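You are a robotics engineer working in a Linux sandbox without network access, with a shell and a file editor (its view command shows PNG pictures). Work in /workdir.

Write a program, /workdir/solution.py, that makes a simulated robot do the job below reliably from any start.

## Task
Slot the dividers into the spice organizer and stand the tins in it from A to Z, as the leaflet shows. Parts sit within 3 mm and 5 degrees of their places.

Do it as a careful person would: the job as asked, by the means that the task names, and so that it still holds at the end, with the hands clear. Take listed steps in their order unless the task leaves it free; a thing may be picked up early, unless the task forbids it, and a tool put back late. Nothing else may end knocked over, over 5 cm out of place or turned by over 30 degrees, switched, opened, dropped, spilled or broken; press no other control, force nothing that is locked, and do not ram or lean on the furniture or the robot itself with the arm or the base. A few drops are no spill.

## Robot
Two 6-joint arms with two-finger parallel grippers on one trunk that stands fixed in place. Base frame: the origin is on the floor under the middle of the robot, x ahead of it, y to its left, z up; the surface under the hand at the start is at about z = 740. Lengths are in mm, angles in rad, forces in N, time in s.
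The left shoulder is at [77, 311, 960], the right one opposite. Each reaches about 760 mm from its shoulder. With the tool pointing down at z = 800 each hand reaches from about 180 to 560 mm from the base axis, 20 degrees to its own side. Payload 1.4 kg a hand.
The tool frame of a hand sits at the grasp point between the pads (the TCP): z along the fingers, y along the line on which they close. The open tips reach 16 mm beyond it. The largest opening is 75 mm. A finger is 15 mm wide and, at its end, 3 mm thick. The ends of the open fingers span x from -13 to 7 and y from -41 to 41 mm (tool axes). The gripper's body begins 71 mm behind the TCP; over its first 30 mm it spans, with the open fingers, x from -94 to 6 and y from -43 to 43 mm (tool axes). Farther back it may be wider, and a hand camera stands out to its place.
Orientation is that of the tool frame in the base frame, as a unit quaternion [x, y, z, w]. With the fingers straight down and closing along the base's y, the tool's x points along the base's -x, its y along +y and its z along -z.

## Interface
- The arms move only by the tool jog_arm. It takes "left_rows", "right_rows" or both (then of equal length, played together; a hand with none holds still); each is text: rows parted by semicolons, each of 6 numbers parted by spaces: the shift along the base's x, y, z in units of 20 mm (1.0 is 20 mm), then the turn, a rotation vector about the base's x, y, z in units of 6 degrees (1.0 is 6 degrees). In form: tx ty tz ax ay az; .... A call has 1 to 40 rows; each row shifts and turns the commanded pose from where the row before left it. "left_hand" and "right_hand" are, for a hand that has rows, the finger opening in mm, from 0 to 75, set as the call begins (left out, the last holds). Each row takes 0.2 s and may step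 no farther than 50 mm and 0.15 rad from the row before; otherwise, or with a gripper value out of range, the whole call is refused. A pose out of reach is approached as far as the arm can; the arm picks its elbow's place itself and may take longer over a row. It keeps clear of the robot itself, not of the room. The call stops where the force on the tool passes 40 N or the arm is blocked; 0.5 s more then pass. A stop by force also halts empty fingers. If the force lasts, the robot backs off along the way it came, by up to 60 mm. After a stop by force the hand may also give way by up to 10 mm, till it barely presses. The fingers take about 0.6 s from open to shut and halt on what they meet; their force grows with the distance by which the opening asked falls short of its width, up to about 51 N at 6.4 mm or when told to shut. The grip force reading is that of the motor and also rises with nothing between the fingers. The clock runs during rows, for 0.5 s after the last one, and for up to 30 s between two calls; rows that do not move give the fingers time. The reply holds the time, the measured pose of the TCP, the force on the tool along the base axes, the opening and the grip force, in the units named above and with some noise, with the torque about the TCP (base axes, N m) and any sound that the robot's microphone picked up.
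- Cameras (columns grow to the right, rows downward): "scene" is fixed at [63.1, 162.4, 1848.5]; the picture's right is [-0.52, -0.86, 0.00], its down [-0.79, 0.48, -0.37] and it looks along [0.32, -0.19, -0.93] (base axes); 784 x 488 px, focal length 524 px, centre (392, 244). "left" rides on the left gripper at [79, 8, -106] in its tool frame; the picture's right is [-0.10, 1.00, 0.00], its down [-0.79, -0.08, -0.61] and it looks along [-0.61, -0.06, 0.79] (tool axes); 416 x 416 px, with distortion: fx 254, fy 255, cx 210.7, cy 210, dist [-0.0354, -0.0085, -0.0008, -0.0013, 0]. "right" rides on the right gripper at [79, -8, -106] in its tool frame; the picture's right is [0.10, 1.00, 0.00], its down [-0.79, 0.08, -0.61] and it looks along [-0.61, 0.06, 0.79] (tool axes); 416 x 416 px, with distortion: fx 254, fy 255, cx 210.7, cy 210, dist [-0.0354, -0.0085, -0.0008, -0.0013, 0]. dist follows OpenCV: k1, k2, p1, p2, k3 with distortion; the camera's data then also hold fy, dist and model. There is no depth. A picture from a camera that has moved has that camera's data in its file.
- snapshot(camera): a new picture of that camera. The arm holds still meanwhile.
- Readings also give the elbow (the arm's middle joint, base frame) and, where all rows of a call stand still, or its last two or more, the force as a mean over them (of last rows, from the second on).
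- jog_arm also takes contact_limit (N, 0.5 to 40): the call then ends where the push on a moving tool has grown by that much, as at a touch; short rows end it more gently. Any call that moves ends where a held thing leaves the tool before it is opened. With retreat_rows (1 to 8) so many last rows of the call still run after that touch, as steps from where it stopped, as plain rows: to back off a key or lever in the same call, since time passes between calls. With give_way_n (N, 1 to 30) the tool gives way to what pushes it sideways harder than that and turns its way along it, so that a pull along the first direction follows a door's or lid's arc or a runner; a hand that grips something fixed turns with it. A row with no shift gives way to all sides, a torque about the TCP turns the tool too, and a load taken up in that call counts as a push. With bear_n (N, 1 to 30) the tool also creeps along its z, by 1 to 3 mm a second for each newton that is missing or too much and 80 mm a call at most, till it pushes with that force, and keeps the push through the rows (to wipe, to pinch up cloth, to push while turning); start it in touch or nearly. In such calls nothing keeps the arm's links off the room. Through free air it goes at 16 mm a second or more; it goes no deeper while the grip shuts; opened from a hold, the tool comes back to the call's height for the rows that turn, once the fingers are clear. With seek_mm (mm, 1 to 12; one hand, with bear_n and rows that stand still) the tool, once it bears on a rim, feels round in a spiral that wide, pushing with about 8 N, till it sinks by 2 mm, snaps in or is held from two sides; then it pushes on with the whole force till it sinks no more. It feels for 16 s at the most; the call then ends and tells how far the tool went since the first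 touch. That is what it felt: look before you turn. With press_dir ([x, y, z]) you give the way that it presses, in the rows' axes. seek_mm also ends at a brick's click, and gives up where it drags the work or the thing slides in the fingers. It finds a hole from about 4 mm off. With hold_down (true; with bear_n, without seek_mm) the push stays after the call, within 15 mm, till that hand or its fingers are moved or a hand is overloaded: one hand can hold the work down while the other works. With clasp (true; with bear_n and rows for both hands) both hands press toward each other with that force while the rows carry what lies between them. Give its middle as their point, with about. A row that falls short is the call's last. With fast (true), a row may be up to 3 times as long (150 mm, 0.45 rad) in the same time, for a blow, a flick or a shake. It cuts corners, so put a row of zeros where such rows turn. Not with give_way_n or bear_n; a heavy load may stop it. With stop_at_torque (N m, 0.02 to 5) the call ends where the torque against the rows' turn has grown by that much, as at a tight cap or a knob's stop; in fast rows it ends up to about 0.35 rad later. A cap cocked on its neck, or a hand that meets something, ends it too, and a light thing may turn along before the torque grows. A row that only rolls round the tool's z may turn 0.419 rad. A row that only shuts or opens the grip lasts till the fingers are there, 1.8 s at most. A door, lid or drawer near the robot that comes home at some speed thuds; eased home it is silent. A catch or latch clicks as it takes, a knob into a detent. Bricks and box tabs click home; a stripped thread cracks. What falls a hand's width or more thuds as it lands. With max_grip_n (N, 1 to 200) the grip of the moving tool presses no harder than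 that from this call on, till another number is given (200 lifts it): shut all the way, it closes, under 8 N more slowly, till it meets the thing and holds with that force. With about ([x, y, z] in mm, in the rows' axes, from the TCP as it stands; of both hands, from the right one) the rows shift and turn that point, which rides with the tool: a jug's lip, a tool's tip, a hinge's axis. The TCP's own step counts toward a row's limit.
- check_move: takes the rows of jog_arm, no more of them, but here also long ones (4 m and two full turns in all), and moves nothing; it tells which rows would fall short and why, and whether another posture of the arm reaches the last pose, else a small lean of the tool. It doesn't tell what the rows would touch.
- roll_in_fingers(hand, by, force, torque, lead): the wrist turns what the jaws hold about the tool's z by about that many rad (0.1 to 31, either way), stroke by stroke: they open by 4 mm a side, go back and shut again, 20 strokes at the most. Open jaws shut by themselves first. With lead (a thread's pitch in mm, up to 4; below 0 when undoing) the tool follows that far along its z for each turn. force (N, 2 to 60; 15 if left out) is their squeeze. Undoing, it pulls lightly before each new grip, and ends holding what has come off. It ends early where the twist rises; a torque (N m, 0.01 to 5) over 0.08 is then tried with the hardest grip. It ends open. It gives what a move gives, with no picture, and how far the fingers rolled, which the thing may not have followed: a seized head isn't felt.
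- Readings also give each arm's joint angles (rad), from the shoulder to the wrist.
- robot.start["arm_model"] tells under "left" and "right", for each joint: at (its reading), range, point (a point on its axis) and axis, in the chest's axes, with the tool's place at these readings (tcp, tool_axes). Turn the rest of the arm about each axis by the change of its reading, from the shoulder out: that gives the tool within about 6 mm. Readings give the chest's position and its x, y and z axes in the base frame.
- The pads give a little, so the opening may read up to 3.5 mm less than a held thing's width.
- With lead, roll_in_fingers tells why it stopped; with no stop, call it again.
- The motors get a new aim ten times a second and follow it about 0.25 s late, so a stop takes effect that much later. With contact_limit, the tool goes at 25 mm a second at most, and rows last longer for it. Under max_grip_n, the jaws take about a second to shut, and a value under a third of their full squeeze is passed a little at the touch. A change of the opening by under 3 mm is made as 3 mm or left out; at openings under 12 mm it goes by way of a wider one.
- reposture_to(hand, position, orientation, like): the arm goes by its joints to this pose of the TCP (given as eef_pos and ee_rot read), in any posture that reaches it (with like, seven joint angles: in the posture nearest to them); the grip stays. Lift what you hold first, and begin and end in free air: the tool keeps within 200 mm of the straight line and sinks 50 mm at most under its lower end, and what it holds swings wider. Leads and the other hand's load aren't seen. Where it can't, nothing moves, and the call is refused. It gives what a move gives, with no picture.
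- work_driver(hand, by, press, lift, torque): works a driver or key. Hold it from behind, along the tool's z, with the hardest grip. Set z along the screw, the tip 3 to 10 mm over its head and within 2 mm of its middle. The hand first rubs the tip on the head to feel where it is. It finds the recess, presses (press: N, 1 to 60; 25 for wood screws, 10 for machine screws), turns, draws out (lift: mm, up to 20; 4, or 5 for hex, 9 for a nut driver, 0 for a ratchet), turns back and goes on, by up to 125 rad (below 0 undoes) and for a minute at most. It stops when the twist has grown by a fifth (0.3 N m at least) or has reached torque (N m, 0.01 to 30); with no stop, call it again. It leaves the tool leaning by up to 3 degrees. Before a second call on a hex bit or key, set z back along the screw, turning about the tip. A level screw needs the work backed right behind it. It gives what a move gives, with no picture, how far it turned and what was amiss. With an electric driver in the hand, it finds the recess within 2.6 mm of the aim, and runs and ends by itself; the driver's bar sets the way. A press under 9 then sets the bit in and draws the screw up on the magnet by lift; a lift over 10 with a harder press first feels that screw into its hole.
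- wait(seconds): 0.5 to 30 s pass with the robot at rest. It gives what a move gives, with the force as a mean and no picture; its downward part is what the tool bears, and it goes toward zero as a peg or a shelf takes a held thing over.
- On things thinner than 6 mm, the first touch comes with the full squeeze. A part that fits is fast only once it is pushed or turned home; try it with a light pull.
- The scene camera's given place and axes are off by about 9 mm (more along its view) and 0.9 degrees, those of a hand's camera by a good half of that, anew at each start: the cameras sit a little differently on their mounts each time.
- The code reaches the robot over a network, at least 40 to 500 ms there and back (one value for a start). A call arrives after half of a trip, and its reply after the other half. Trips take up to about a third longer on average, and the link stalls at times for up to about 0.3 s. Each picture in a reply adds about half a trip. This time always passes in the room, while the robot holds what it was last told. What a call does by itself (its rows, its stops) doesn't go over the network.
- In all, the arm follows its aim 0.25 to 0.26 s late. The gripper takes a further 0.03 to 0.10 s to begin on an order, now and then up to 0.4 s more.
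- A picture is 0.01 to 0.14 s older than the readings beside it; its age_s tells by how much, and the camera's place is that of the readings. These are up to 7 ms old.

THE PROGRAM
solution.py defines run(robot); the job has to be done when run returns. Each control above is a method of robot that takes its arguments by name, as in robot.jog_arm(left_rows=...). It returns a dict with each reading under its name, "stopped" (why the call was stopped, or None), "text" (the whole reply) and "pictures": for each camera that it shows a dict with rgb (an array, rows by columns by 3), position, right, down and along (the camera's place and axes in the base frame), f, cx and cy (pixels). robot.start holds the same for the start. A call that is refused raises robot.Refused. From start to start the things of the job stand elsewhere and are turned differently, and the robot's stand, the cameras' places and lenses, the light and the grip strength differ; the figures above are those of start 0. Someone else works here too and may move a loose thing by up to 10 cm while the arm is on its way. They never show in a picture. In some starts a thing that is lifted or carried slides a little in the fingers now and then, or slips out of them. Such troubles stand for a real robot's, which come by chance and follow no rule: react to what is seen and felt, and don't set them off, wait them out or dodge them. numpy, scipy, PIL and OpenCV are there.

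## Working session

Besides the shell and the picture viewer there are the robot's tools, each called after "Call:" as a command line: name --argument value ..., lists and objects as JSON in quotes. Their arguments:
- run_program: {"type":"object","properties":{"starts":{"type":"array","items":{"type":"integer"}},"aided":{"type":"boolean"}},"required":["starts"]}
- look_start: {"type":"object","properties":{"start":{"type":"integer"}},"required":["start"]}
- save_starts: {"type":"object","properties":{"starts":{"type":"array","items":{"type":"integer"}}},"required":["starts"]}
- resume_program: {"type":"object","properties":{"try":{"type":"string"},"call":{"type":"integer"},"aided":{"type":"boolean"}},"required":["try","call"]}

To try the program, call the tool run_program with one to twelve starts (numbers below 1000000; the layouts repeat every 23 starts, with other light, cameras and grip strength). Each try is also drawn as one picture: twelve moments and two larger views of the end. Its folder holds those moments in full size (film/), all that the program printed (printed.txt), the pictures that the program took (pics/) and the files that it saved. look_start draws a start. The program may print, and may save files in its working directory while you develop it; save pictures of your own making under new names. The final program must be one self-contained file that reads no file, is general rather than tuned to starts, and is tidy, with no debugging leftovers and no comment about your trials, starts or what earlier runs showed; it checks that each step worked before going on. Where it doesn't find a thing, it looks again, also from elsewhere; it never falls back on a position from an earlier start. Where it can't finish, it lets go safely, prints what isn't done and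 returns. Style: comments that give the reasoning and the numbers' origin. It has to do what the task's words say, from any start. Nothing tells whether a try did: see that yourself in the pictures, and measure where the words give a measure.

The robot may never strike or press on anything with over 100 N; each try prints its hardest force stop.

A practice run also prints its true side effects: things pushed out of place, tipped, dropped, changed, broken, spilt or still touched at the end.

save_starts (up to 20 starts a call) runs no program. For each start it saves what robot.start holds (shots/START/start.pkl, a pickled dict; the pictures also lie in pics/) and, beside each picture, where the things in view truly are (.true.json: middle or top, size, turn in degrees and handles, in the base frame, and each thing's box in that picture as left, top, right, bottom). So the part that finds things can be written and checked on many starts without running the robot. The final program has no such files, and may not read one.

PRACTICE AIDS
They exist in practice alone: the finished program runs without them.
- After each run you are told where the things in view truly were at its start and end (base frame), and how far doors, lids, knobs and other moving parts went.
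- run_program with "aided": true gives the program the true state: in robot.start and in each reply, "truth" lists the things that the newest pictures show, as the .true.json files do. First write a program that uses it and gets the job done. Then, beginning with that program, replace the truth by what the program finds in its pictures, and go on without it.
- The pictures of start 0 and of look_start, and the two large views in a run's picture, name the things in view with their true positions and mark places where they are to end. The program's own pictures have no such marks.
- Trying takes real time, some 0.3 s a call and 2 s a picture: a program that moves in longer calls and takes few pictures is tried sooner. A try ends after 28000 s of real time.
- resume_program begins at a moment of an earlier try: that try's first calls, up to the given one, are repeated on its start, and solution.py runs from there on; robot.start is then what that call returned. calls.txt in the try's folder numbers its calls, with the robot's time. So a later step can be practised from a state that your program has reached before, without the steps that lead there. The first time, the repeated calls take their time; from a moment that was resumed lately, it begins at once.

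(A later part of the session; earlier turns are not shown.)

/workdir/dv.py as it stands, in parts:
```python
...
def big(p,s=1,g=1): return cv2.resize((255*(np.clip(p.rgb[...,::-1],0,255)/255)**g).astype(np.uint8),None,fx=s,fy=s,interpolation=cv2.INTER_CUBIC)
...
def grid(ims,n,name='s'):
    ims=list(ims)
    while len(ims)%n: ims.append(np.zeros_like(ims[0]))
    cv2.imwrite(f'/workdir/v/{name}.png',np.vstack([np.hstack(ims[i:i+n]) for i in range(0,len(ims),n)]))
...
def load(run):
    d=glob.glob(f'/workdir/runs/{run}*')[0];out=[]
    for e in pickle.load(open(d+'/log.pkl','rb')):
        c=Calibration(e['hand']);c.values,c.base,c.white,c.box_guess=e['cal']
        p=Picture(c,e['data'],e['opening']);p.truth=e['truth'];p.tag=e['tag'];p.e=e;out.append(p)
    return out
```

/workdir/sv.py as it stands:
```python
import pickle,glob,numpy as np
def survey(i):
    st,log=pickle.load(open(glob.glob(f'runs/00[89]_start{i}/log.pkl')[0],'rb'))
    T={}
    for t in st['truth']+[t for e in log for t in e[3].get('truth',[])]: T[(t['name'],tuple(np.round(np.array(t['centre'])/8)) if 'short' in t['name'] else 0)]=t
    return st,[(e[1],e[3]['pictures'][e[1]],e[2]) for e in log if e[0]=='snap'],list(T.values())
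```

```bash
cd /workdir; for d in runs/023*; do echo $d; grep -E "RESULT|PLAN|TROUBLE|watch|ends|depth 47" $d/log.txt; tail -n 5 $d/printed.txt; done
```

```text
runs/023_start0
PLAN short divider 0 5 0.7064730000978163
watch -81 -81 38 287
  ends [ 0.7 -0.2 -2.9  1.2 -4.8  6.6] F [-3.76 -1.33 -0.78]
  ends [0.1 1.3 0.1 0.1 2.2 0.8] F [3.07 1.82 6.09]
RESULT short divider 0 False
  ends [ 0.6  0.6 -5.   1.  -3.8  4.2] F [ 3.12  1.84 -0.31]
  ends [-0.  -0.8 -4.9 -0.  -0.6 -5.4] F [ 5.56  2.57 -0.43]
  depth 47.0 0 0.5 [0.9 0.2 6. ]
RESULT short divider 1 True
PLAN short divider 0 5 0.6957830122698551
watch -81 -81 38 287
  ends [ 0.5  0.5 -4.5  1.  -4.5  5.4] F [ 2.55  1.42 -0.11]
  ends [ 0.9 -0.9 -6.   0.9 -1.4 -5.2] F [-2.78 -1.59  0.02]
  depth 47.0 0 0.9 [1.  0.5 7.4]
RESULT short divider 0 True
PLAN short divider 0 5 0.6964886929428272
watch -81 -81 38 287
  ends [ 0.6  0.3 -3.8  1.1 -4.7  5.6] F [-2.2  -0.57  1.81]
  ends [ 0.7 -1.  -6.   0.7 -1.2 -5.6] F [-1.14  0.48 -0.49]
  depth 47.0 0 1.1 [-1.6 -0.9  7.6]
RESULT short divider 0 True
PLAN short divider 0 5 0.7072901051460729
watch -81 -81 38 287
  ends [ 0.6  0.3 -4.1  1.1 -3.6  5. ] F [ 1.22 -0.6  -0.71]
  ends [ 0.3 -0.9 -7.   0.3 -0.7 -6. ] F [-1.6   0.15 -0.99]
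  depth 47.0 0 1.1 [-1.1 -1.3 11.7]
RESULT short divider 0 True
PLAN short divider 0 5 0.7381722706608325
watch -81 -81 38 287
  ends [ 0.1  0.3 -6.2  0.6 -4.7  3.1] F [-3.3  -1.   -0.68]
  ends [-0.4 -1.1 -6.7 -0.4 -1.4 -5.5] F [0.84 0.78 1.09]
  depth 47.0 0 0.9 [-2.8 -0.8 12.7]
RESULT short divider 0 True
PLAN long divider -22 10 3.9312251200693993
watch -1 9 38 320
  ends [ 5.2  1.3  6.9  5.4 13.8 10.5] F [ 1.48 -3.47 -0.91]
RESULT long divider 0 False
  ends [ 5.8 -6.7 12.6  6.1  6.2 11.5] F [-1.18  4.04 -0.59]
RESULT long divider 1 False
  ends [ 5.6 -5.  11.2  5.6 -1.8 14.1] F [ 1.58 -3.48 -1.01]
RESULT long divider 2 False
  ends [ 6.1 -7.6 13.   6.2 -0.3 13.1] F [ 1.44 -3.67  0.39]
RESULT long divider 3 False
  ends [ 5.1 -8.  10.9  5.2 -3.1 15.7] F [ 0.94 -2.99  0.59]
RESULT long divider 4 False
  ends [ 6.2 -6.1 11.1  6.2 -3.6 13. ] F [ 1.42 -1.94 -0.6 ]
RESULT long divider 5 False
TROUBLE long divider does not go in
runs/023_start10
PLAN short divider 0 0 1.2063372246957988
watch 19 39 38 307
  ends [ 2.7  2.5 -2.3  3.2 -1.4  6.9] F [-1.44 -8.11 -0.37]
  ends [1.  3.2 0.6 1.  5.1 0.9] F [1.25 1.2  3.19]
RESULT short divider 0 False
  ends [ 2.4  2.5  0.1  2.8 -1.3  8.2] F [-1.79 -6.65  2.01]
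RESULT short divider 1 False
  ends [ 2.5  2.7  0.3  2.8 -1.6  7.9] F [-2.33 -5.71  1.71]
RESULT short divider 2 False
  ends [ 2.6  2.3 -1.7  3.1 -1.5  7.9] F [-0.97 -5.14  0.31]
RESULT short divider 3 False
  ends [ 2.3  1.8 -2.2  2.7 -1.8  6.8] F [-1.31 -4.61  0.2 ]
  ends [2.8 3.  0.5 2.8 5.6 0.8] F [0.87 2.14 3.2 ]
RESULT short divider 4 False
  ends [-1.8  4.1 -0.4 -1.3 -0.4  9.7] F [-3.51 -3.69  4.92]
RESULT short divider 5 False
TROUBLE short divider does not go in
runs/023_start14
PLAN short divider 0 0 inf
TROUBLE there is no room to grip short divider
```

```bash
cd /workdir && grep -A22 "PLAN long" runs/023_start0/log.txt; grep -A26 "PLAN" runs/023_start10/log.txt | tail -n 20; python - <<'E'
from dv import *
P=load('023_start0');k=[i for i,p in enumerate(P) if p.tag=='take'][-2]
ims=[big(P[i],1.5,.8)[:480] for i in (k+2,k+3,k+6)]
P=load('023_start10');k=[i for i,p in enumerate(P) if p.tag=='take'][-2]
ims+=[big(P[k+4],1.5,.8)[:480]]+[big(P[i],4,.8)[240:720,520:1144] for i in (k+6,k+7)]
grid(ims,3)
E
```

```text
PLAN long divider -22 10 3.9312251200693993
   fit DividerShape 68 0.56 143 [ 0.68 -0.87 -0.29 -0.8  -0.01  0.33]
   filled 0.99
   fit DividerShape 69 0.53 110 [-0.54 -0.68  0.15  0.3  -0.01  0.11]
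   filled 0.9232307521776221
  at grasp [ 0.21  0.11 -2.05 -0.   -0.32  0.12]
  lifted 4.4 [ 0.8 -0.4 -1.3]
watch -1 9 38 320
   fit BoxShape 70 0.7 204 [ 0.79  0.15  0.71  0.25 -0.27  0.22]
   fit BoxShape 71 0.46 194 [-3.53  0.    3.89 -0.38  0.43 -0.44]
   fit DividerShape 71 0.41 153 [-2.6  -0.03 -4.7  -0.    1.8  -0.01]
   filled 0.971071385625583
   fit HeldDividerShape 70 0.41 36 [-0.01  0.    0.   -0.07 -0.   -0.16]
   fit BoxShape 72 0.69 198 [-0.48 -0.01  0.6   0.3  -0.33 -0.14]
   fit BoxShape 73 0.5 201 [-3.28 -0.26  3.79 -0.45  0.54 -0.41]
   fit DividerShape 73 0.4 149 [-0.55  0.01 -0.2  -0.   -0.05  0.01]
   filled 0.9854700425091911
   fit HeldDividerShape 72 0.47 42 [-0.01 -0.03  0.   -0.03 -0.    0.01]
   fit BoxShape 74 0.51 206 [-2.89 -0.34  3.94 -0.43  0.49 -0.31]
   fit DividerShape 74 0.39 149 [0.87 0.04 0.41 0.   0.31 0.  ]
   filled 0.9604234483506945
  ends [ 5.2  1.3  6.9  5.4 13.8 10.5] F [ 1.48 -3.47 -0.91]
RESULT long divider 0 False
watch 19 39 38 307
   fit BoxShape 24 0.54 217 [-0.51 -0.73  0.07 -0.36  0.02  0.12]
   fit BoxShape 25 0.5 186 [ 0.4   3.31  2.5   0.54  0.08 -0.25]
   fit DividerShape 25 0.51 62 [ 0.74 -0.02 -3.14 -0.01  0.34  0.  ]
   filled 0.9645545959472657
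   fit HeldDividerShape 24 0.34 24 [-0.01 -0.22  0.   -0.03 -0.   -0.07]
   fit BoxShape 26 0.53 190 [-0.15 -0.56  0.68 -0.38 -0.14 -0.04]
   fit BoxShape 27 0.5 182 [ 0.44  3.86  2.42  0.55  0.08 -0.22]
   fit DividerShape 27 0.6 75 [ 0.54 -0.07  0.3  -0.01  0.05  0.  ]
   filled 0.9787757250727439
   fit HeldDividerShape 26 0.36 25 [ 0.   -0.03 -0.    0.02  0.   -0.01]
   fit BoxShape 28 0.51 181 [ 0.61  3.74  2.53  0.51  0.07 -0.27]
   fit DividerShape 28 0.57 74 [ 1.31 -0.07  1.2  -0.02  0.07  0.  ]
   filled 0.9790283651912913
  ends [ 2.7  2.5 -2.3  3.2 -1.4  6.9] F [-1.44 -8.11 -0.37]
   fit BoxShape 29 0.51 178 [ 0.64  3.74  2.58  0.51  0.05 -0.25]
   fit DividerShape 29 0.38 49 [ 1.11 -0.04  3.21 -0.    0.    0.  ]
   filled 0.9678741455078125
  ends [1.  3.2 0.6 1.  5.1 0.9] F [1.25 1.2  3.19]
RESULT short divider 0 False
```

View /workdir/v/s.png

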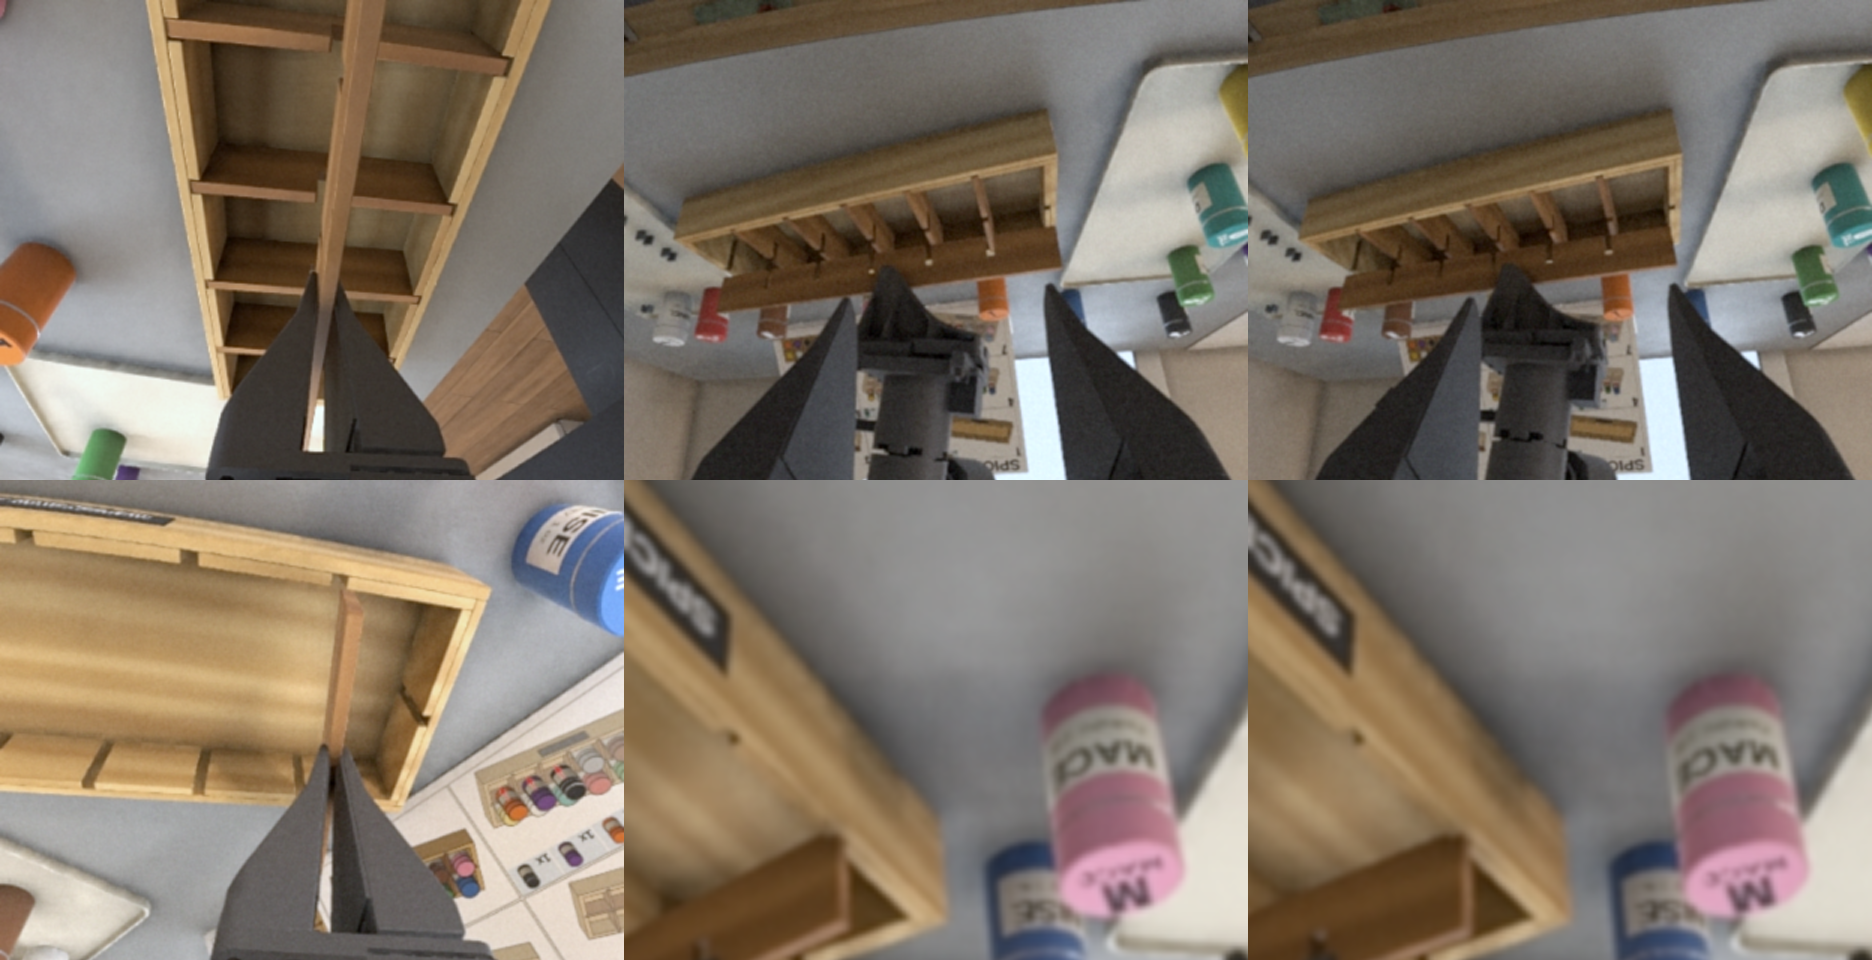

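```bash
cd /workdir && ls && wc -l m/*.py && cat m/a_head.py m/b_geom.py
```

```text
cal.pkl
dv.py
fits.pkl
fits2.pkl
hd.py
lay.py
layouts.pkl
m
m_old1
mk.sh
pics
pv.py
runs
shots
solution.py
src
start0
sv.py
t1.py
t10.py
t11.py
t12.py
t13.py
t14.py
t15.py
t16.py
t17.py
t18.py
t19.py
t2.py
t20.py
t21.py
t22.py
t23.py
t24.py
t3.py
t4.py
t5.py
t6.py
t7.py
t8.py
t9.py
tr.py
v
x1.py
x2.py
x3.py
x4.py
x5.py
z.py
   37 m/a_head.py
  143 m/b_geom.py
  319 m/c_vision.py
  120 m/d_calib.py
   86 m/e_find.py
  114 m/f_plan.py
  175 m/g_motion.py
   83 m/h_take.py
  169 m/i_divider.py
   19 m/z_dev.py
 1265 total
"""Assemble the spice organizer: five short dividers, the long one, then twelve tins from A to Z.

The joint readings are several degrees off, so each arm first calibrates itself on the organizer.
After that every grasp and every placing is aimed from a close picture of the hand's own camera.
Lengths are in mm. Poses are 4 x 4 matrices; "world" is the robot's base frame.
"""
from dataclasses import dataclass, field
from itertools import product

import cv2
import numpy as np
from scipy.ndimage import gaussian_filter1d, maximum_filter
from scipy.optimize import linear_sum_assignment
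from scipy.spatial.transform import Rotation

DEG = np.pi / 180

# ---------------------------------------------------------------- the kit, as measured in pictures

TABLE_Z = 740.0                  # from the task; the calibration refines it
TRAY_FLOOR = 4.0                 # things on a tray stand this much higher

# The organizer's frame lies on the table: x along its length, the name plate on the -y wall.
BOX_HALF = np.array([171.8, 61.8])
BOX_RIM, BOX_FLOOR, BOX_FEET = 49.0, 7.0, 1.9
BOX_WALL, GROOVE_DEPTH, GROOVE_HALF = 5.0, 4.3, 2.8
CELL = 55.0                      # spacing of the grooves and of the cells
GROOVES = CELL * np.arange(-2, 3)

# A divider's frame lies at the middle of its lower edge, x along it.
SHORT_HALF, LONG_HALF, DIVIDER_HEIGHT, DIVIDER_HALF = 56.5, 166.5, 40.0, 2.5
NOTCH_HALF = 3.2

# A tin's frame lies at the middle of its foot.
TIN_RADIUS, TIN_HEIGHT = 20.0, 70.0

CRUISE_Z = TABLE_Z + BOX_FLOOR + TIN_HEIGHT + 20     # whatever travels stays above this height


# ---------------------------------------------------------------- poses and the arm's kinematics

def pose(x=0.0, y=0.0, z=0.0):
    """A pure shift; arrays give a stack of poses."""
    x, y, z = np.broadcast_arrays(x, y, z)
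    result = np.tile(np.eye(4), x.shape + (1, 1))
    result[..., :3, 3] = np.stack([x, y, z], -1)
    return result


def turn(axis, angle):
    """A turn about the axis "x", "y" or "z"; an array of angles gives a stack of poses."""
    i, j = {"x": (1, 2), "y": (2, 0), "z": (0, 1)}[axis]
    result = np.tile(np.eye(4), np.shape(angle) + (1, 1))
    result[..., i, i] = result[..., j, j] = np.cos(angle)
    result[..., j, i] = np.sin(angle)
    result[..., i, j] = -np.sin(angle)
    return result


def frame(rotation, position):
    result = np.eye(4)
    result[:3, :3], result[:3, 3] = rotation, position
    return result


def inverse(a):
    return frame(a[:3, :3].T, -a[:3, :3].T @ a[:3, 3])


def apply(a, points):
    """Points carried by a pose, or by each pose of a stack."""
    points = np.asarray(points, float)
    shift = a[..., :3, 3] if a.ndim == 2 else a[..., None, :3, 3]
    return points @ np.swapaxes(a[..., :3, :3], -1, -2) + shift


def from_twist(twist):
    """The pose of a twist: a shift followed by a rotation vector."""
    return frame(Rotation.from_rotvec(twist[3:]).as_matrix(), twist[:3])


def to_twist(a):
    return np.r_[a[:3, 3], Rotation.from_matrix(a[:3, :3]).as_rotvec()]


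def adjoint(a):
    """The matrix that rewrites a small twist from the frame a into its parent frame."""
    result = np.zeros((6, 6))
    result[:3, :3] = result[3:, 3:] = a[:3, :3]
    result[:3, 3:] = np.cross(a[:3, 3], a[:3, :3].T).T
    return result


def heading_of(a):
    return np.arctan2(a[1, 0], a[0, 0])


def levelled(a):
    """The same place and heading, standing upright."""
    return pose(*a[:3, 3]) @ turn("z", heading_of(a))


def wrapped(angle, period=2 * np.pi):
    return (angle + period / 2) % period - period / 2


FINGERS_DOWN = np.diag([-1.0, 1.0, -1.0, 1.0])


def hand_pose(position, yaw, lean):
    """A tool pose whose fingers point down and lean towards yaw; the camera trails behind."""
    return pose(*np.moveaxis(np.asarray(position, float), -1, 0)) @ turn("z", yaw) @ turn("y", -lean) @ FINGERS_DOWN


def yaw_of(tool):
    return np.arctan2(-tool[0, 1], tool[1, 1])


# Link lengths and joint ranges as robot.start["arm_model"] gives them, with the joints counted from
# an upright upper arm, a level forearm and fingers straight down.
SIDE = {"left": 1, "right": -1}
SHOULDER_OFFSET, UPPER_ARM, FOREARM, WRIST = 20.0, 264.0, (245.0, 60.0), 74.0
WRIST_TO_TOOL = pose(-44.0, 0.0, -166.3) @ FINGERS_DOWN
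JOINT_AXES = "zyyyxz"
JOINT_LOW = np.array([-2.5, -1.536, -1.25, -3.107, -1.535, -2.059])     # the elbow stays a little bent
JOINT_HIGH = np.array([2.5, 2.059, 1.483, -0.035, 1.535, 2.059])


def shoulder(hand):
    return np.array([60.0, 300.0 * SIDE[hand], 960.0])


def joint_frames(hand, joints):
    """The frame of each of the six joints."""
    links = (shoulder(hand), (SHOULDER_OFFSET, 0, 0), (0, 0, UPPER_ARM), (FOREARM[0], 0, FOREARM[1]),
             (0, 0, -WRIST), (0, 0, 0))
    frames, current = [], np.eye(4)
    for link, axis, angle in zip(links, JOINT_AXES, np.moveaxis(joints, -1, 0)):
        current = current @ pose(*link) @ turn(axis, angle)
        frames.append(current)
    return frames


def forward(hand, joints):
    return joint_frames(hand, joints)[-1] @ WRIST_TO_TOOL


def joints_for(hand, tool):
    """Joint angles for a tool pose or a stack of them; NaN where it is too far."""
    wrist = tool @ inverse(WRIST_TO_TOOL)
    x, y, z = np.moveaxis(wrist[..., :3, 3] - shoulder(hand), -1, 0)
    swing = np.arctan2(y, x)
    rest = turn("z", -swing) @ wrist
    pitch = np.arctan2(rest[..., 0, 2], rest[..., 2, 2])
    out = np.hypot(x, y) + WRIST * np.sin(pitch) - SHOULDER_OFFSET
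    up = z + WRIST * np.cos(pitch)
    forearm = np.hypot(*FOREARM)
    cosine = (out ** 2 + up ** 2 - UPPER_ARM ** 2 - forearm ** 2) / (2 * UPPER_ARM * forearm)
    bend = np.arccos(np.where(np.abs(cosine) <= 1, cosine, np.nan))
    lift = np.arctan2(out, up) - np.arctan2(forearm * np.sin(bend), UPPER_ARM + forearm * np.cos(bend))
    elbow = bend - np.arctan2(*FOREARM)
    return np.stack([swing, lift, elbow, pitch - lift - elbow, -np.arcsin(np.clip(rest[..., 1, 2], -1, 1)),
                     np.arctan2(rest[..., 1, 0], rest[..., 1, 1])], -1)


def joint_room(joints):
    """How far (rad) the joint nearest to its limit is from it; negative if out of range."""
    return np.nan_to_num(np.minimum(joints - JOINT_LOW, JOINT_HIGH - joints), nan=-1.0).min(-1)


def gravity_torques(frames):
    """The weight's torque (N m) on each joint, from rough masses (kg) and centres of the links."""
    links = ((1, 1.2, (0, 0, 132)), (2, 1.0, (120, 0, 55)), (3, 0.45, (0, 0, -55)), (4, 0.35, (0, 0, -10)),
             (5, 0.7, (-5, 0, -80)))
    torques = np.zeros(6)
    for joint, (at, axis) in enumerate(zip(frames, JOINT_AXES)):
        arm = sum(mass * (apply(frames[link], centre) - at[:3, 3]) for link, mass, centre in links if link >= joint)
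        direction = at[:3, "xyz".index(axis)]
        torques[joint] = 9.81e-3 * (arm[0] * direction[1] - arm[1] * direction[0])
    return torques
```

```bash
cd /workdir && cat m/c_vision.py m/d_calib.py
```

```text
# ---------------------------------------------------------------- pictures and edge fitting

def nominal_mount(hand):
    """The camera's pose in the tool frame, as the task gives it."""
    s = SIDE[hand]
    axes = [[-0.0971 * s, -0.787, -0.6092], [0.9953, -0.077 * s, -0.0592 * s], [0, -0.6121, 0.7908]]
    return frame(Rotation.from_matrix(axes).as_matrix(), [79.4, 7.75 * s, -106.3])


# Corners of a finger in the tool frame, y counted outward from its pad, measured in the hand's own
# pictures: the pad's tip, the outer edge that faces the camera, and the pad's far edge.
FINGER_TIP = np.array([[3.7, 0.2, 16.1], [-6.2, 0.0, 15.4]])
FINGER_OUTER = np.array([[5.5, 2.2, 16.0], [5.1, 7.5, -11.2], [5.7, 22.9, -49.4], [12.0, 18.8, -59.9]])
FINGER_INNER = np.array([[-6.2, 0.0, 15.4], [-21.9, 0.1, -3.0], [-40.4, 1.5, -23.1], [-55.5, 2.5, -40.2]])
FINGER_ROOT = np.array([[6.0, 0.0, -71.0], [6.0, 24.0, -71.0], [-80.0, 0.0, -71.0], [-70.0, 24.0, -71.0]])
FINGER_CORNERS = np.vstack([FINGER_TIP, FINGER_OUTER, FINGER_INNER, FINGER_ROOT])


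def on_finger(points, opening, side):
    return (points + [0, opening / 2, 0]) * [1, side, 1]


def corners_of(low, high):
    return np.array(list(product(*zip(low, high))), float)


class Picture:
    """A picture of a hand's camera, with the joint readings and the opening it was taken at."""

    def __init__(self, arm, data, opening):
        self.arm, self.opening = arm, opening
        self.raw = cv2.GaussianBlur(np.asarray(data["rgb"], np.float32), (0, 0), 0.5)
        self.focal = np.array([data["f"], data.get("fy", data["f"])])
        self.centre = np.array([data["cx"], data["cy"]]) - 0.3      # fits best with pixels counted from 0
        self.lens = data.get("dist", [0.0] * 5)
        axes = Rotation.from_matrix(np.transpose([data["right"], data["down"], data["along"]])).as_matrix()
        self.joints = joints_for(arm.hand, frame(axes, data["position"]) @ inverse(nominal_mount(arm.hand)))
        self.develop()

    def develop(self):
        """Work out all that depends on the arm's calibration."""
        self.rgb = self.raw * self.arm.white.astype(np.float32)
        self.tool = self.arm.tool_at(self.joints)
        self.camera = self.tool @ self.arm.mount
        self.covered = np.zeros(self.raw.shape[:2], np.uint8)
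        self.cover_hand(self.tool, self.opening)

    def cover_part(self, shape, place):
        self.cover(place, corners_of((*-shape.half, 0), (*shape.half, shape.height)))

    def cover_hand(self, tool, opening, sides=(1, -1)):
        for side in sides:
            self.cover(tool, on_finger(FINGER_CORNERS, opening, side))
        self.cover(tool, corners_of((-94, -47, -90), (9, 47, -63)))

    def cover(self, place, corners):
        """Leave out the pixels behind a convex solid with these corners in its own frame."""
        pixels = self.project(apply(inverse(self.camera) @ place, corners))
        hull = cv2.convexHull(np.round(pixels).astype(np.int32))
        cv2.fillConvexPoly(self.covered, hull, 1)
        cv2.polylines(self.covered, [hull], True, 1, 6)

    def project(self, points):
        """Pixels of points in the camera's frame."""
        depth = np.maximum(points[..., 2], 1.0)
        x, y = points[..., 0] / depth, points[..., 1] / depth
        k1, k2, p1, p2, k3 = self.lens
        r = np.minimum(x * x + y * y, 2.0)       # beyond the picture's corner the polynomial folds back
        gain = 1 + r * (k1 + r * (k2 + r * k3))
        bent = np.stack([x * gain + 2 * p1 * x * y + p2 * (r + 2 * x * x),
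                         y * gain + p1 * (r + 2 * y * y) + 2 * p2 * x * y], -1)
        return bent * self.focal + self.centre

    def pixels_of(self, points):
        """Pixels of points in the world; those behind the camera land far outside."""
        local = apply(inverse(self.camera), points)
        return np.where(local[..., 2:] > 20, self.project(local), -1000.0)

    def sample(self, pixels, image=None, outside=None):
        """Interpolated values at an array of pixels with two leading axes."""
        border = cv2.BORDER_REPLICATE if outside is None else cv2.BORDER_CONSTANT
        return cv2.remap(self.rgb if image is None else image, pixels.astype(np.float32), None, cv2.INTER_LINEAR,
                         borderMode=border, borderValue=outside or 0)

    def shows(self, pixels, border=3):
        """Which pixels lie in the picture and beside the gripper."""
        height, width = self.covered.shape
        column, row = np.moveaxis(np.clip(pixels, -1, width + height).astype(int), -1, 0)
        inside = (column >= border) & (row >= border) & (column < width - border) & (row < height - border)
        return inside & (self.covered[row * inside, column * inside] == 0)


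def hidden_by(blocks, eye, points):
    """Which points lie behind one of the axis-aligned blocks, each given as (low corner, high corner)."""
    if len(blocks) == 0:
        return np.zeros(len(points), bool)
    blocks, sight = np.asarray(blocks, float), (eye - points + 1e-9)[:, None]
    low = (blocks[:, 0] + 0.05 - points[:, None]) / sight
    high = (blocks[:, 1] - 0.05 - points[:, None]) / sight
    enter, leave = np.minimum(low, high).max(2), np.maximum(low, high).min(2)
    return ((leave > np.maximum(enter, 0)) & (enter < 1)).any(1)


def along_lines(lines, step, margin=1.2):
    """Edge samples (point, direction, way to the thing's own side) on lines (start, end, that way)."""
    samples = []
    for start, end, inward in lines:
        span = np.subtract(end, start, dtype=float)
        length = np.linalg.norm(span)
        for at in np.linspace(margin, length - margin, max(2, int((length - 2 * margin) / step) + 1)):
            samples.append([start + span * at / length, span / length, inward])
    return np.array(samples, float)


def steps_in(profiles):
    """The change over two pixels, along profiles that are sampled every half pixel."""
    return profiles[:, 4:] - profiles[:, :-4]


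def brightness_of(profiles):
    return profiles.mean((1, 2))[:, None] + 15


@dataclass
class Fit:
    pose: np.ndarray             # of the thing, in the camera's frame
    information: np.ndarray      # of a twist in the thing's frame, for edge errors of one pixel
    support: float               # how many edge samples were found where the pose has them
    share: float                 # the same as a share of those that should be seen


def scan_edges(picture, where, shape, reach):
    """For the shape's visible edges: the edge strength across each, and how a twist moves each in the picture."""
    edges = shape.edges(inverse(where)[:3, 3])
    points = apply(where, edges[:, 0])
    pixels = picture.project(points)
    along, inward = (picture.project(apply(where, edges[:, 0] + 0.5 * edges[:, k])) - pixels for k in (1, 2))
    length = np.linalg.norm(along, axis=1)
    keep = picture.shows(pixels) & (points[:, 2] > 20) & (length > 0.08)
    offsets = np.arange(-reach - 1, reach + 1.01, 0.5)
    if not keep.any():
        return offsets[2:-2], np.zeros((0, len(offsets) - 4)), np.zeros((0, 6))
    points, pixels, along = points[keep], pixels[keep], along[keep] / length[keep, None]
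    normals = along[:, ::-1] * [-1, 1]
    normals *= np.sign((inward[keep] * normals).sum(1))[:, None]
    lines = pixels[:, None] + offsets[:, None] * normals[:, None]
    profiles = sum(picture.sample(lines + k * along[:, None]) for k in (-1, 0, 1)) / 3
    strength = shape.strength(profiles) * picture.shows(lines[:, 2:-2], border=1)
    slope = normals * picture.focal / points[:, 2:]
    slope = np.c_[slope, -(slope * points[:, :2]).sum(1) / points[:, 2]] @ where[:3, :3]
    return offsets[2:-2], strength, np.c_[slope, np.cross(edges[keep, 0], slope)]


def search_edges(picture, where, shape, spread, reach=26, tries=1200):
    """The random twist from the spread that lays the shape best on edges, by narrowing draws."""
    offsets, strength, motion = scan_edges(picture, where, shape, reach)
    random = np.random.default_rng(0)
    draws = random.normal(size=(tries, spread.shape[1]))
    for blur in (4, 3, 2, 1.5, 1):
        smooth = gaussian_filter1d(np.minimum(strength, 1.5), 2 * blur, axis=1, mode="constant") * blur
        at = np.clip(np.rint(2 * (draws @ (motion @ spread).T + reach)).astype(int), 0, len(offsets) - 1)
        score = smooth[np.arange(len(smooth)), at].sum(1) - 0.3 * (draws ** 2).sum(1)
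        best = draws[np.argsort(-score)[:40]]
        scatter = random.normal(size=(tries, 40)) @ (best - best.mean(0)) / np.sqrt(80)
        draws = np.vstack([best, best[random.integers(0, 40, tries)] + scatter])
    return best[0]


def fit_edges(picture, guess, shape, spread, search=False, reaches=(6, 4, 3, 2, 2)):
    """Lay a shape on the picture's edges. The columns of spread are the twists of one standard deviation."""
    state = search_edges(picture, guess, shape, spread) if search else np.zeros(spread.shape[1])
    for reach in reaches:
        offsets, strength, motion = scan_edges(picture, guess @ from_twist(spread @ state), shape, reach)
        before, middle, after = strength[:, :-2], strength[:, 1:-1], strength[:, 2:]
        peaks = middle * ((middle > before) & (middle >= after))
        pick = np.arange(len(peaks)), (peaks * np.exp(-(offsets[1:-1] / reach) ** 2)).argmax(1)
        curve = np.minimum(before[pick] - 2 * middle[pick] + after[pick], -1e-6)
        found = offsets[1:-1][pick[1]] + np.clip(0.25 * (before[pick] - after[pick]) / curve, -0.5, 0.5)
        trust, slopes, step = np.minimum(peaks[pick], 1) ** 2, motion @ spread, np.zeros_like(state)
        for k in range(8):
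            weights = trust / (1 + ((found - slopes @ step) / max(0.5 * reach * 0.75 ** k, 0.6)) ** 2) ** 2
            step = np.linalg.solve(slopes.T @ (slopes * weights[:, None]) + np.eye(len(state)),
                                   slopes.T @ (weights * found) - state)
        state = state + step
    return Fit(guess @ from_twist(spread @ state), motion.T @ (motion * weights[:, None]), weights.sum(),
               weights.sum() / max(len(weights), 1))


def spread_of(shift, turn_degrees):
    return np.diag(np.r_[np.broadcast_to(shift, 3), np.broadcast_to(turn_degrees, 3) * DEG])


def colour_ratios(rgb):
    """log(red / green) and log(green / blue): they tell a colour whatever its shading."""
    logs = np.log(np.asarray(rgb, np.float32) + 6)
    return logs[..., :2] - logs[..., 1:]


# ---------------------------------------------------------------- the shapes that are fitted

class FingerShape:
    """The outline of both fingers in the tool frame."""

    def __init__(self, opening):
        lines = []
        for side in (1, -1):
            for outline, inward in ((FINGER_OUTER[:3], (0, -side, 0)), (FINGER_INNER, (0, side, 0)),
                                    (FINGER_TIP, (0, 0, -1))):
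                corners = on_finger(outline, opening, side)
                lines += [(a, b, inward) for a, b in zip(corners, corners[1:])]
        self.samples = along_lines(lines, 2.8)

    def edges(self, eye):
        return self.samples

    @staticmethod
    def strength(profiles):
        return np.maximum(-steps_in(profiles.mean(2)), 0) / brightness_of(profiles) / 0.2


class BoxShape:
    """The organizer's rim, grooves and foot; contents are blocks that may hide them."""

    def __init__(self, contents=()):
        self.blocks, lines = [((*-BOX_HALF, BOX_FEET), (*BOX_HALF, BOX_FLOOR)), *contents], []
        for axis, side in product((0, 1), (1, -1)):
            def at(along, out, z):
                return np.array([along, side * out, z] if axis else [side * out, along, z])

            def block(a, b):
                return np.minimum(a, b), np.maximum(a, b)

            outer, end = BOX_HALF[axis], BOX_HALF[1 - axis]
            back, inner = outer - BOX_WALL, outer - BOX_WALL - GROOVE_DEPTH
            self.blocks.append(block(at(-end, back, BOX_FEET), at(end, outer, BOX_RIM)))
            lines += [(at(-end, outer, BOX_RIM), at(end, outer, BOX_RIM), at(0, -1, 0)),
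                      (at(-end, outer, BOX_FEET), at(end, outer, BOX_FEET), (0, 0, 1))]
            grooves = GROOVES if axis else np.zeros(1)
            corner = end - BOX_WALL - GROOVE_DEPTH
            for a, b in zip([-corner, *grooves + GROOVE_HALF], [*grooves - GROOVE_HALF, corner]):
                self.blocks.append(block(at(a, inner, BOX_FEET), at(b, back + 1, BOX_RIM)))
                lines.append((at(a, inner, BOX_RIM), at(b, inner, BOX_RIM), at(0, 1, 0)))
            for groove, way in product(grooves, (1, -1)):
                lip = at(groove + way * GROOVE_HALF, inner, BOX_RIM)
                lines += [(lip, lip + at(0, GROOVE_DEPTH, 0), at(way, 0, 0)), (lip, lip - [0, 0, 36], at(way, 0, 0))]
        for x, y in product((1, -1), (1, -1)):
            lines.append(((*BOX_HALF * [x, y], BOX_FEET), (*BOX_HALF * [x, y], BOX_RIM), (-x, -y, 0)))
        self.samples = along_lines(lines, 4.0)

    def edges(self, eye):
        return self.samples[~hidden_by(self.blocks, eye, self.samples[:, 0])]

    @staticmethod
    def strength(profiles):
        """Wood is redder than what lies around it, and its lit faces more so than its shaded ones."""
        return np.maximum(steps_in(profiles[..., 0] - 0.75 * profiles[..., 2]), 0) / brightness_of(profiles) / 0.2


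class DividerShape:
    """A divider's upper face and its outline: short ones are notched from above, the long one from below."""
    height, rounding = DIVIDER_HEIGHT, 0.0

    def __init__(self, long):
        half = LONG_HALF if long else SHORT_HALF
        self.half = np.array([half, DIVIDER_HALF])
        notches = GROOVES if long else np.zeros(1)
        pieces = list(zip([-half, *notches + NOTCH_HALF], [*notches - NOTCH_HALF, half]))
        middle, top, t = DIVIDER_HEIGHT / 2, DIVIDER_HEIGHT, DIVIDER_HALF
        spans = [(a, b, 0, middle) if long else (a, b, middle, top) for a, b in pieces]
        spans.append((-half, half, middle, top) if long else (-half, half, 0, middle))
        self.blocks = [((a, -t, low), (b, t, high)) for a, b, low, high in spans]
        self.core = np.array([(x, 0, z) for a, b in pieces for x in np.arange(a + 5, b - 4, 5) for z in (15, 25, 35)])
        upper, upper_ends, outline = [], [], []
        for (a, b), s in product([(-half, half)] if long else pieces, (1, -1)):
            upper += [((a, s * t, top), (b, s * t, top), (0, -s, 0))]
            upper_ends += [((b if s > 0 else a, -t, top), (b if s > 0 else a, t, top), (-s, 0, 0))]
        for (a, b), s in product(pieces if long else [(-half, half)], (1, -1)):
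            outline += [((a, s * t, 0), (b, s * t, 0), (0, -s, 1))]
        for e, s in product((1, -1), (1, -1)):
            outline += [((e * half, s * t, 0), (e * half, s * t, top), (-e, -s, 0))]
            outline += [((x + e * NOTCH_HALF, s * t, 0 if long else middle),
                         (x + e * NOTCH_HALF, s * t, middle if long else top), (e, -s, 0)) for x in notches]
        lower_ends = [((e * half, -t, 0), (e * half, t, 0), (-e, 0, 1)) for e in (1, -1)]
        # Seen end on, only the short edges tell the place along its length, so they are sampled closely.
        self.upper = np.vstack([along_lines(upper, 3.0), along_lines(upper_ends, 0.4)])
        self.outline = np.vstack([along_lines(outline, 3.0), along_lines(lower_ends, 0.4)])

    def edges(self, eye):
        # An edge is part of the outline where just one of its two faces is turned to the eye.
        facing = ((eye - self.outline[:, 0]) * self.outline[:, 2] < 0).sum(1)
        samples = np.vstack([self.upper, self.outline[facing == 1]])
        return samples[~hidden_by(self.blocks, eye, samples[:, 0])]

    @staticmethod
    def strength(profiles):
        """The dividers' wood has more red for its green than the tray, the fingers or the organizer.
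        Between its own faces, and before other dividers, only the brightness changes."""
        redder = np.maximum(steps_in(profiles[..., 0] - 1.3 * profiles[..., 1]), 0) / 0.12
        return (redder + np.abs(steps_in(profiles.mean(2))) / 0.4) / brightness_of(profiles)

    @staticmethod
    def likeness(rgb):
        """Red wood: the first colour ratio is 0.36 and the second 0.43; the organizer has 0.24 and 0.44 or more."""
        first, second = np.moveaxis(colour_ratios(rgb), -1, 0)
        return np.clip((first - 0.4 * second - 0.08) / 0.06, 0, 1) * np.clip((second - 0.6 * first) / 0.08, 0, 1)


class HeldDividerShape:
    """What the hand's own camera sees of a held divider: the part on its side of the fingers."""
    strength = staticmethod(DividerShape.strength)

    def __init__(self, shape, grip_x):
        self.shape, self.grip_x = shape, grip_x

    def edges(self, eye):
        samples = self.shape.edges(eye)
        return samples[samples[:, 0, 0] > self.grip_x + 12]


# ---------------------------------------------------------------- calibration of an arm

class Calibration:
    """Where the tool and its camera truly are for given joint readings.

    The unknowns: an offset of each joint, the sag of four joints under load, the camera's seat on
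    its mount, the arm's height over the table, and the organizer's place (x, y, heading).
    """
    OFFSETS, SAG, SEAT, HEIGHT, BOX = slice(0, 6), slice(6, 10), slice(10, 16), 16, slice(17, 20)
    PRIOR = np.r_[np.array([1, 1, 1, 3, 3, 3]) * DEG, np.array([0.15, 0.15, 0.6, 0.6]) * DEG,
                  3, 3, 6, np.full(3, 0.5 * DEG), 5, 40, 40, 8 * DEG]
    JOINT_PLAY = 0.08 * DEG      # what the model leaves unexplained from one pose to the next

    def __init__(self, hand):
        self.hand = hand
        self.values, self.covariance = np.zeros(len(self.PRIOR)), np.diag(self.PRIOR ** 2)
        self.base = np.eye(4)            # lines this arm's world up with the other arm's
        self.white = np.ones(3)
        self.finger_fit, self.box_guess, self.box_fits = None, np.eye(4), []

    @property
    def mount(self):
        return nominal_mount(self.hand) @ from_twist(self.values[self.SEAT])

    @property
    def root(self):
        return self.base @ pose(z=self.values[self.HEIGHT])

    @property
    def box(self):
        x, y, heading = self.values[self.BOX]
        return self.base @ self.box_guess @ pose(x, y) @ turn("z", heading)

    def joint_errors(self, joints):
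        torques = gravity_torques(joint_frames(self.hand, joints))
        return self.values[self.OFFSETS] + np.r_[0, self.values[self.SAG], 0] * torques

    def tool_at(self, joints):
        return self.root @ forward(self.hand, joints + self.joint_errors(joints))

    def joints_for(self, tool):
        """The joint readings at which the tool truly has this pose (or stack of poses)."""
        true = joints_for(self.hand, inverse(self.root) @ tool)
        if true.ndim > 1:        # near enough for a check of reach
            return true - self.values[self.OFFSETS]
        return true - self.joint_errors(true - self.joint_errors(true))

    def sensitivity(self, joints, thing):
        """How the unknowns, and single joints, shift the camera against a thing, as twists in the thing's frame."""
        frames = joint_frames(self.hand, joints + self.joint_errors(joints))
        seen = inverse(thing) @ self.root
        by_joint = np.transpose([adjoint(seen @ at)[:, 3 + "xyz".index(axis)] for at, axis in zip(frames, JOINT_AXES)])
        by_seat = adjoint(seen @ frames[-1] @ WRIST_TO_TOOL @ self.mount)
        by_box = -np.eye(6)[:, [0, 1, 5]]
        return np.c_[by_joint, (by_joint * gravity_torques(frames))[:, 1:5], by_seat, np.eye(6)[:, 2], by_box], by_joint

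    def box_spread(self, joints):
        """How far the organizer may appear from where it is expected, in the form that fit_edges takes."""
        slopes, _ = self.sensitivity(joints, self.box)
        return np.linalg.cholesky(slopes @ self.covariance @ slopes.T + spread_of(1.5, 0.4) ** 2)

    def solve(self):
        """Robust least squares over the fit of the fingers and all fits of the organizer."""
        for _ in range(6):
            terms = []
            if self.finger_fit is not None:
                slopes = np.zeros((6, len(self.values)))
                slopes[:, self.SEAT] = adjoint(self.mount)
                terms.append((to_twist(self.mount @ self.finger_fit.pose), slopes, self.finger_fit,
                              spread_of(0.3, 0.2) ** 2))
            for joints, fit in self.box_fits:
                slopes, by_joint = self.sensitivity(joints, self.box)
                error = to_twist(inverse(self.box) @ self.tool_at(joints) @ self.mount @ fit.pose)
                terms.append((error, slopes, fit, by_joint @ by_joint.T * self.JOINT_PLAY ** 2))
            normal, pull = np.diag(self.PRIOR ** -2.0), -self.values / self.PRIOR ** 2
            for error, slopes, fit, floor in terms:
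                noise = np.linalg.inv(fit.information + np.linalg.inv(spread_of(50, 20) ** 2)) + floor
                doubt = error @ np.linalg.solve(noise + slopes @ self.covariance @ slopes.T, error)
                weight = np.linalg.inv(noise) / max(1, doubt / 25)
                normal += slopes.T @ weight @ slopes
                pull -= slopes.T @ weight @ error
            self.covariance = np.linalg.inv(normal)
            self.values = self.values + self.covariance @ pull

    def learn_white(self, pictures):
        """The table is grey and fills most of the work area, so its median colour gives the cast."""
        x, y = np.meshgrid(np.arange(250, 800, 10), np.arange(-650, 450, 10))
        colours = []
        for picture in pictures:
            pixels = picture.pixels_of(np.stack([x, y, np.full(x.shape, TABLE_Z)], -1))
            colours.append(picture.sample(pixels, picture.raw)[picture.shows(pixels)])
        ratios = colour_ratios(np.vstack(colours))
        cast = np.median(ratios, 0)
        for width in (0.2, 0.12, 0.08):
            cast = np.median(ratios[np.linalg.norm(ratios - cast, axis=1) < width], 0)
        self.white = np.exp([-cast[0], 0, cast[1]])

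    def learn_fingers(self, pictures):
        """In the mean of several pictures only the fingers stay sharp; they show the camera's seat."""
        mean = pictures[0]
        mean.rgb, mean.covered = np.mean([p.rgb for p in pictures], 0), np.zeros_like(mean.covered)
        guess = inverse(nominal_mount(self.hand))
        spread = adjoint(inverse(guess)) @ np.diag(self.PRIOR[self.SEAT])
        fit = fit_edges(mean, guess, FingerShape(mean.opening), spread, search=True)
        if fit.share > 0.4:
            self.finger_fit = fit
            self.solve()

    def learn_box(self, picture):
        """Add a picture of the empty organizer; tells whether it was found near its expected place."""
        picture.develop()
        fit = fit_edges(picture, inverse(picture.camera) @ self.box, EMPTY_BOX, self.box_spread(picture.joints),
                        search=True, reaches=(10, 6, 4, 3, 2, 2))
        if fit.support < 90 or fit.share < 0.33:
            return False
        self.box_fits.append((picture.joints, fit))
        self.solve()
        return True
```

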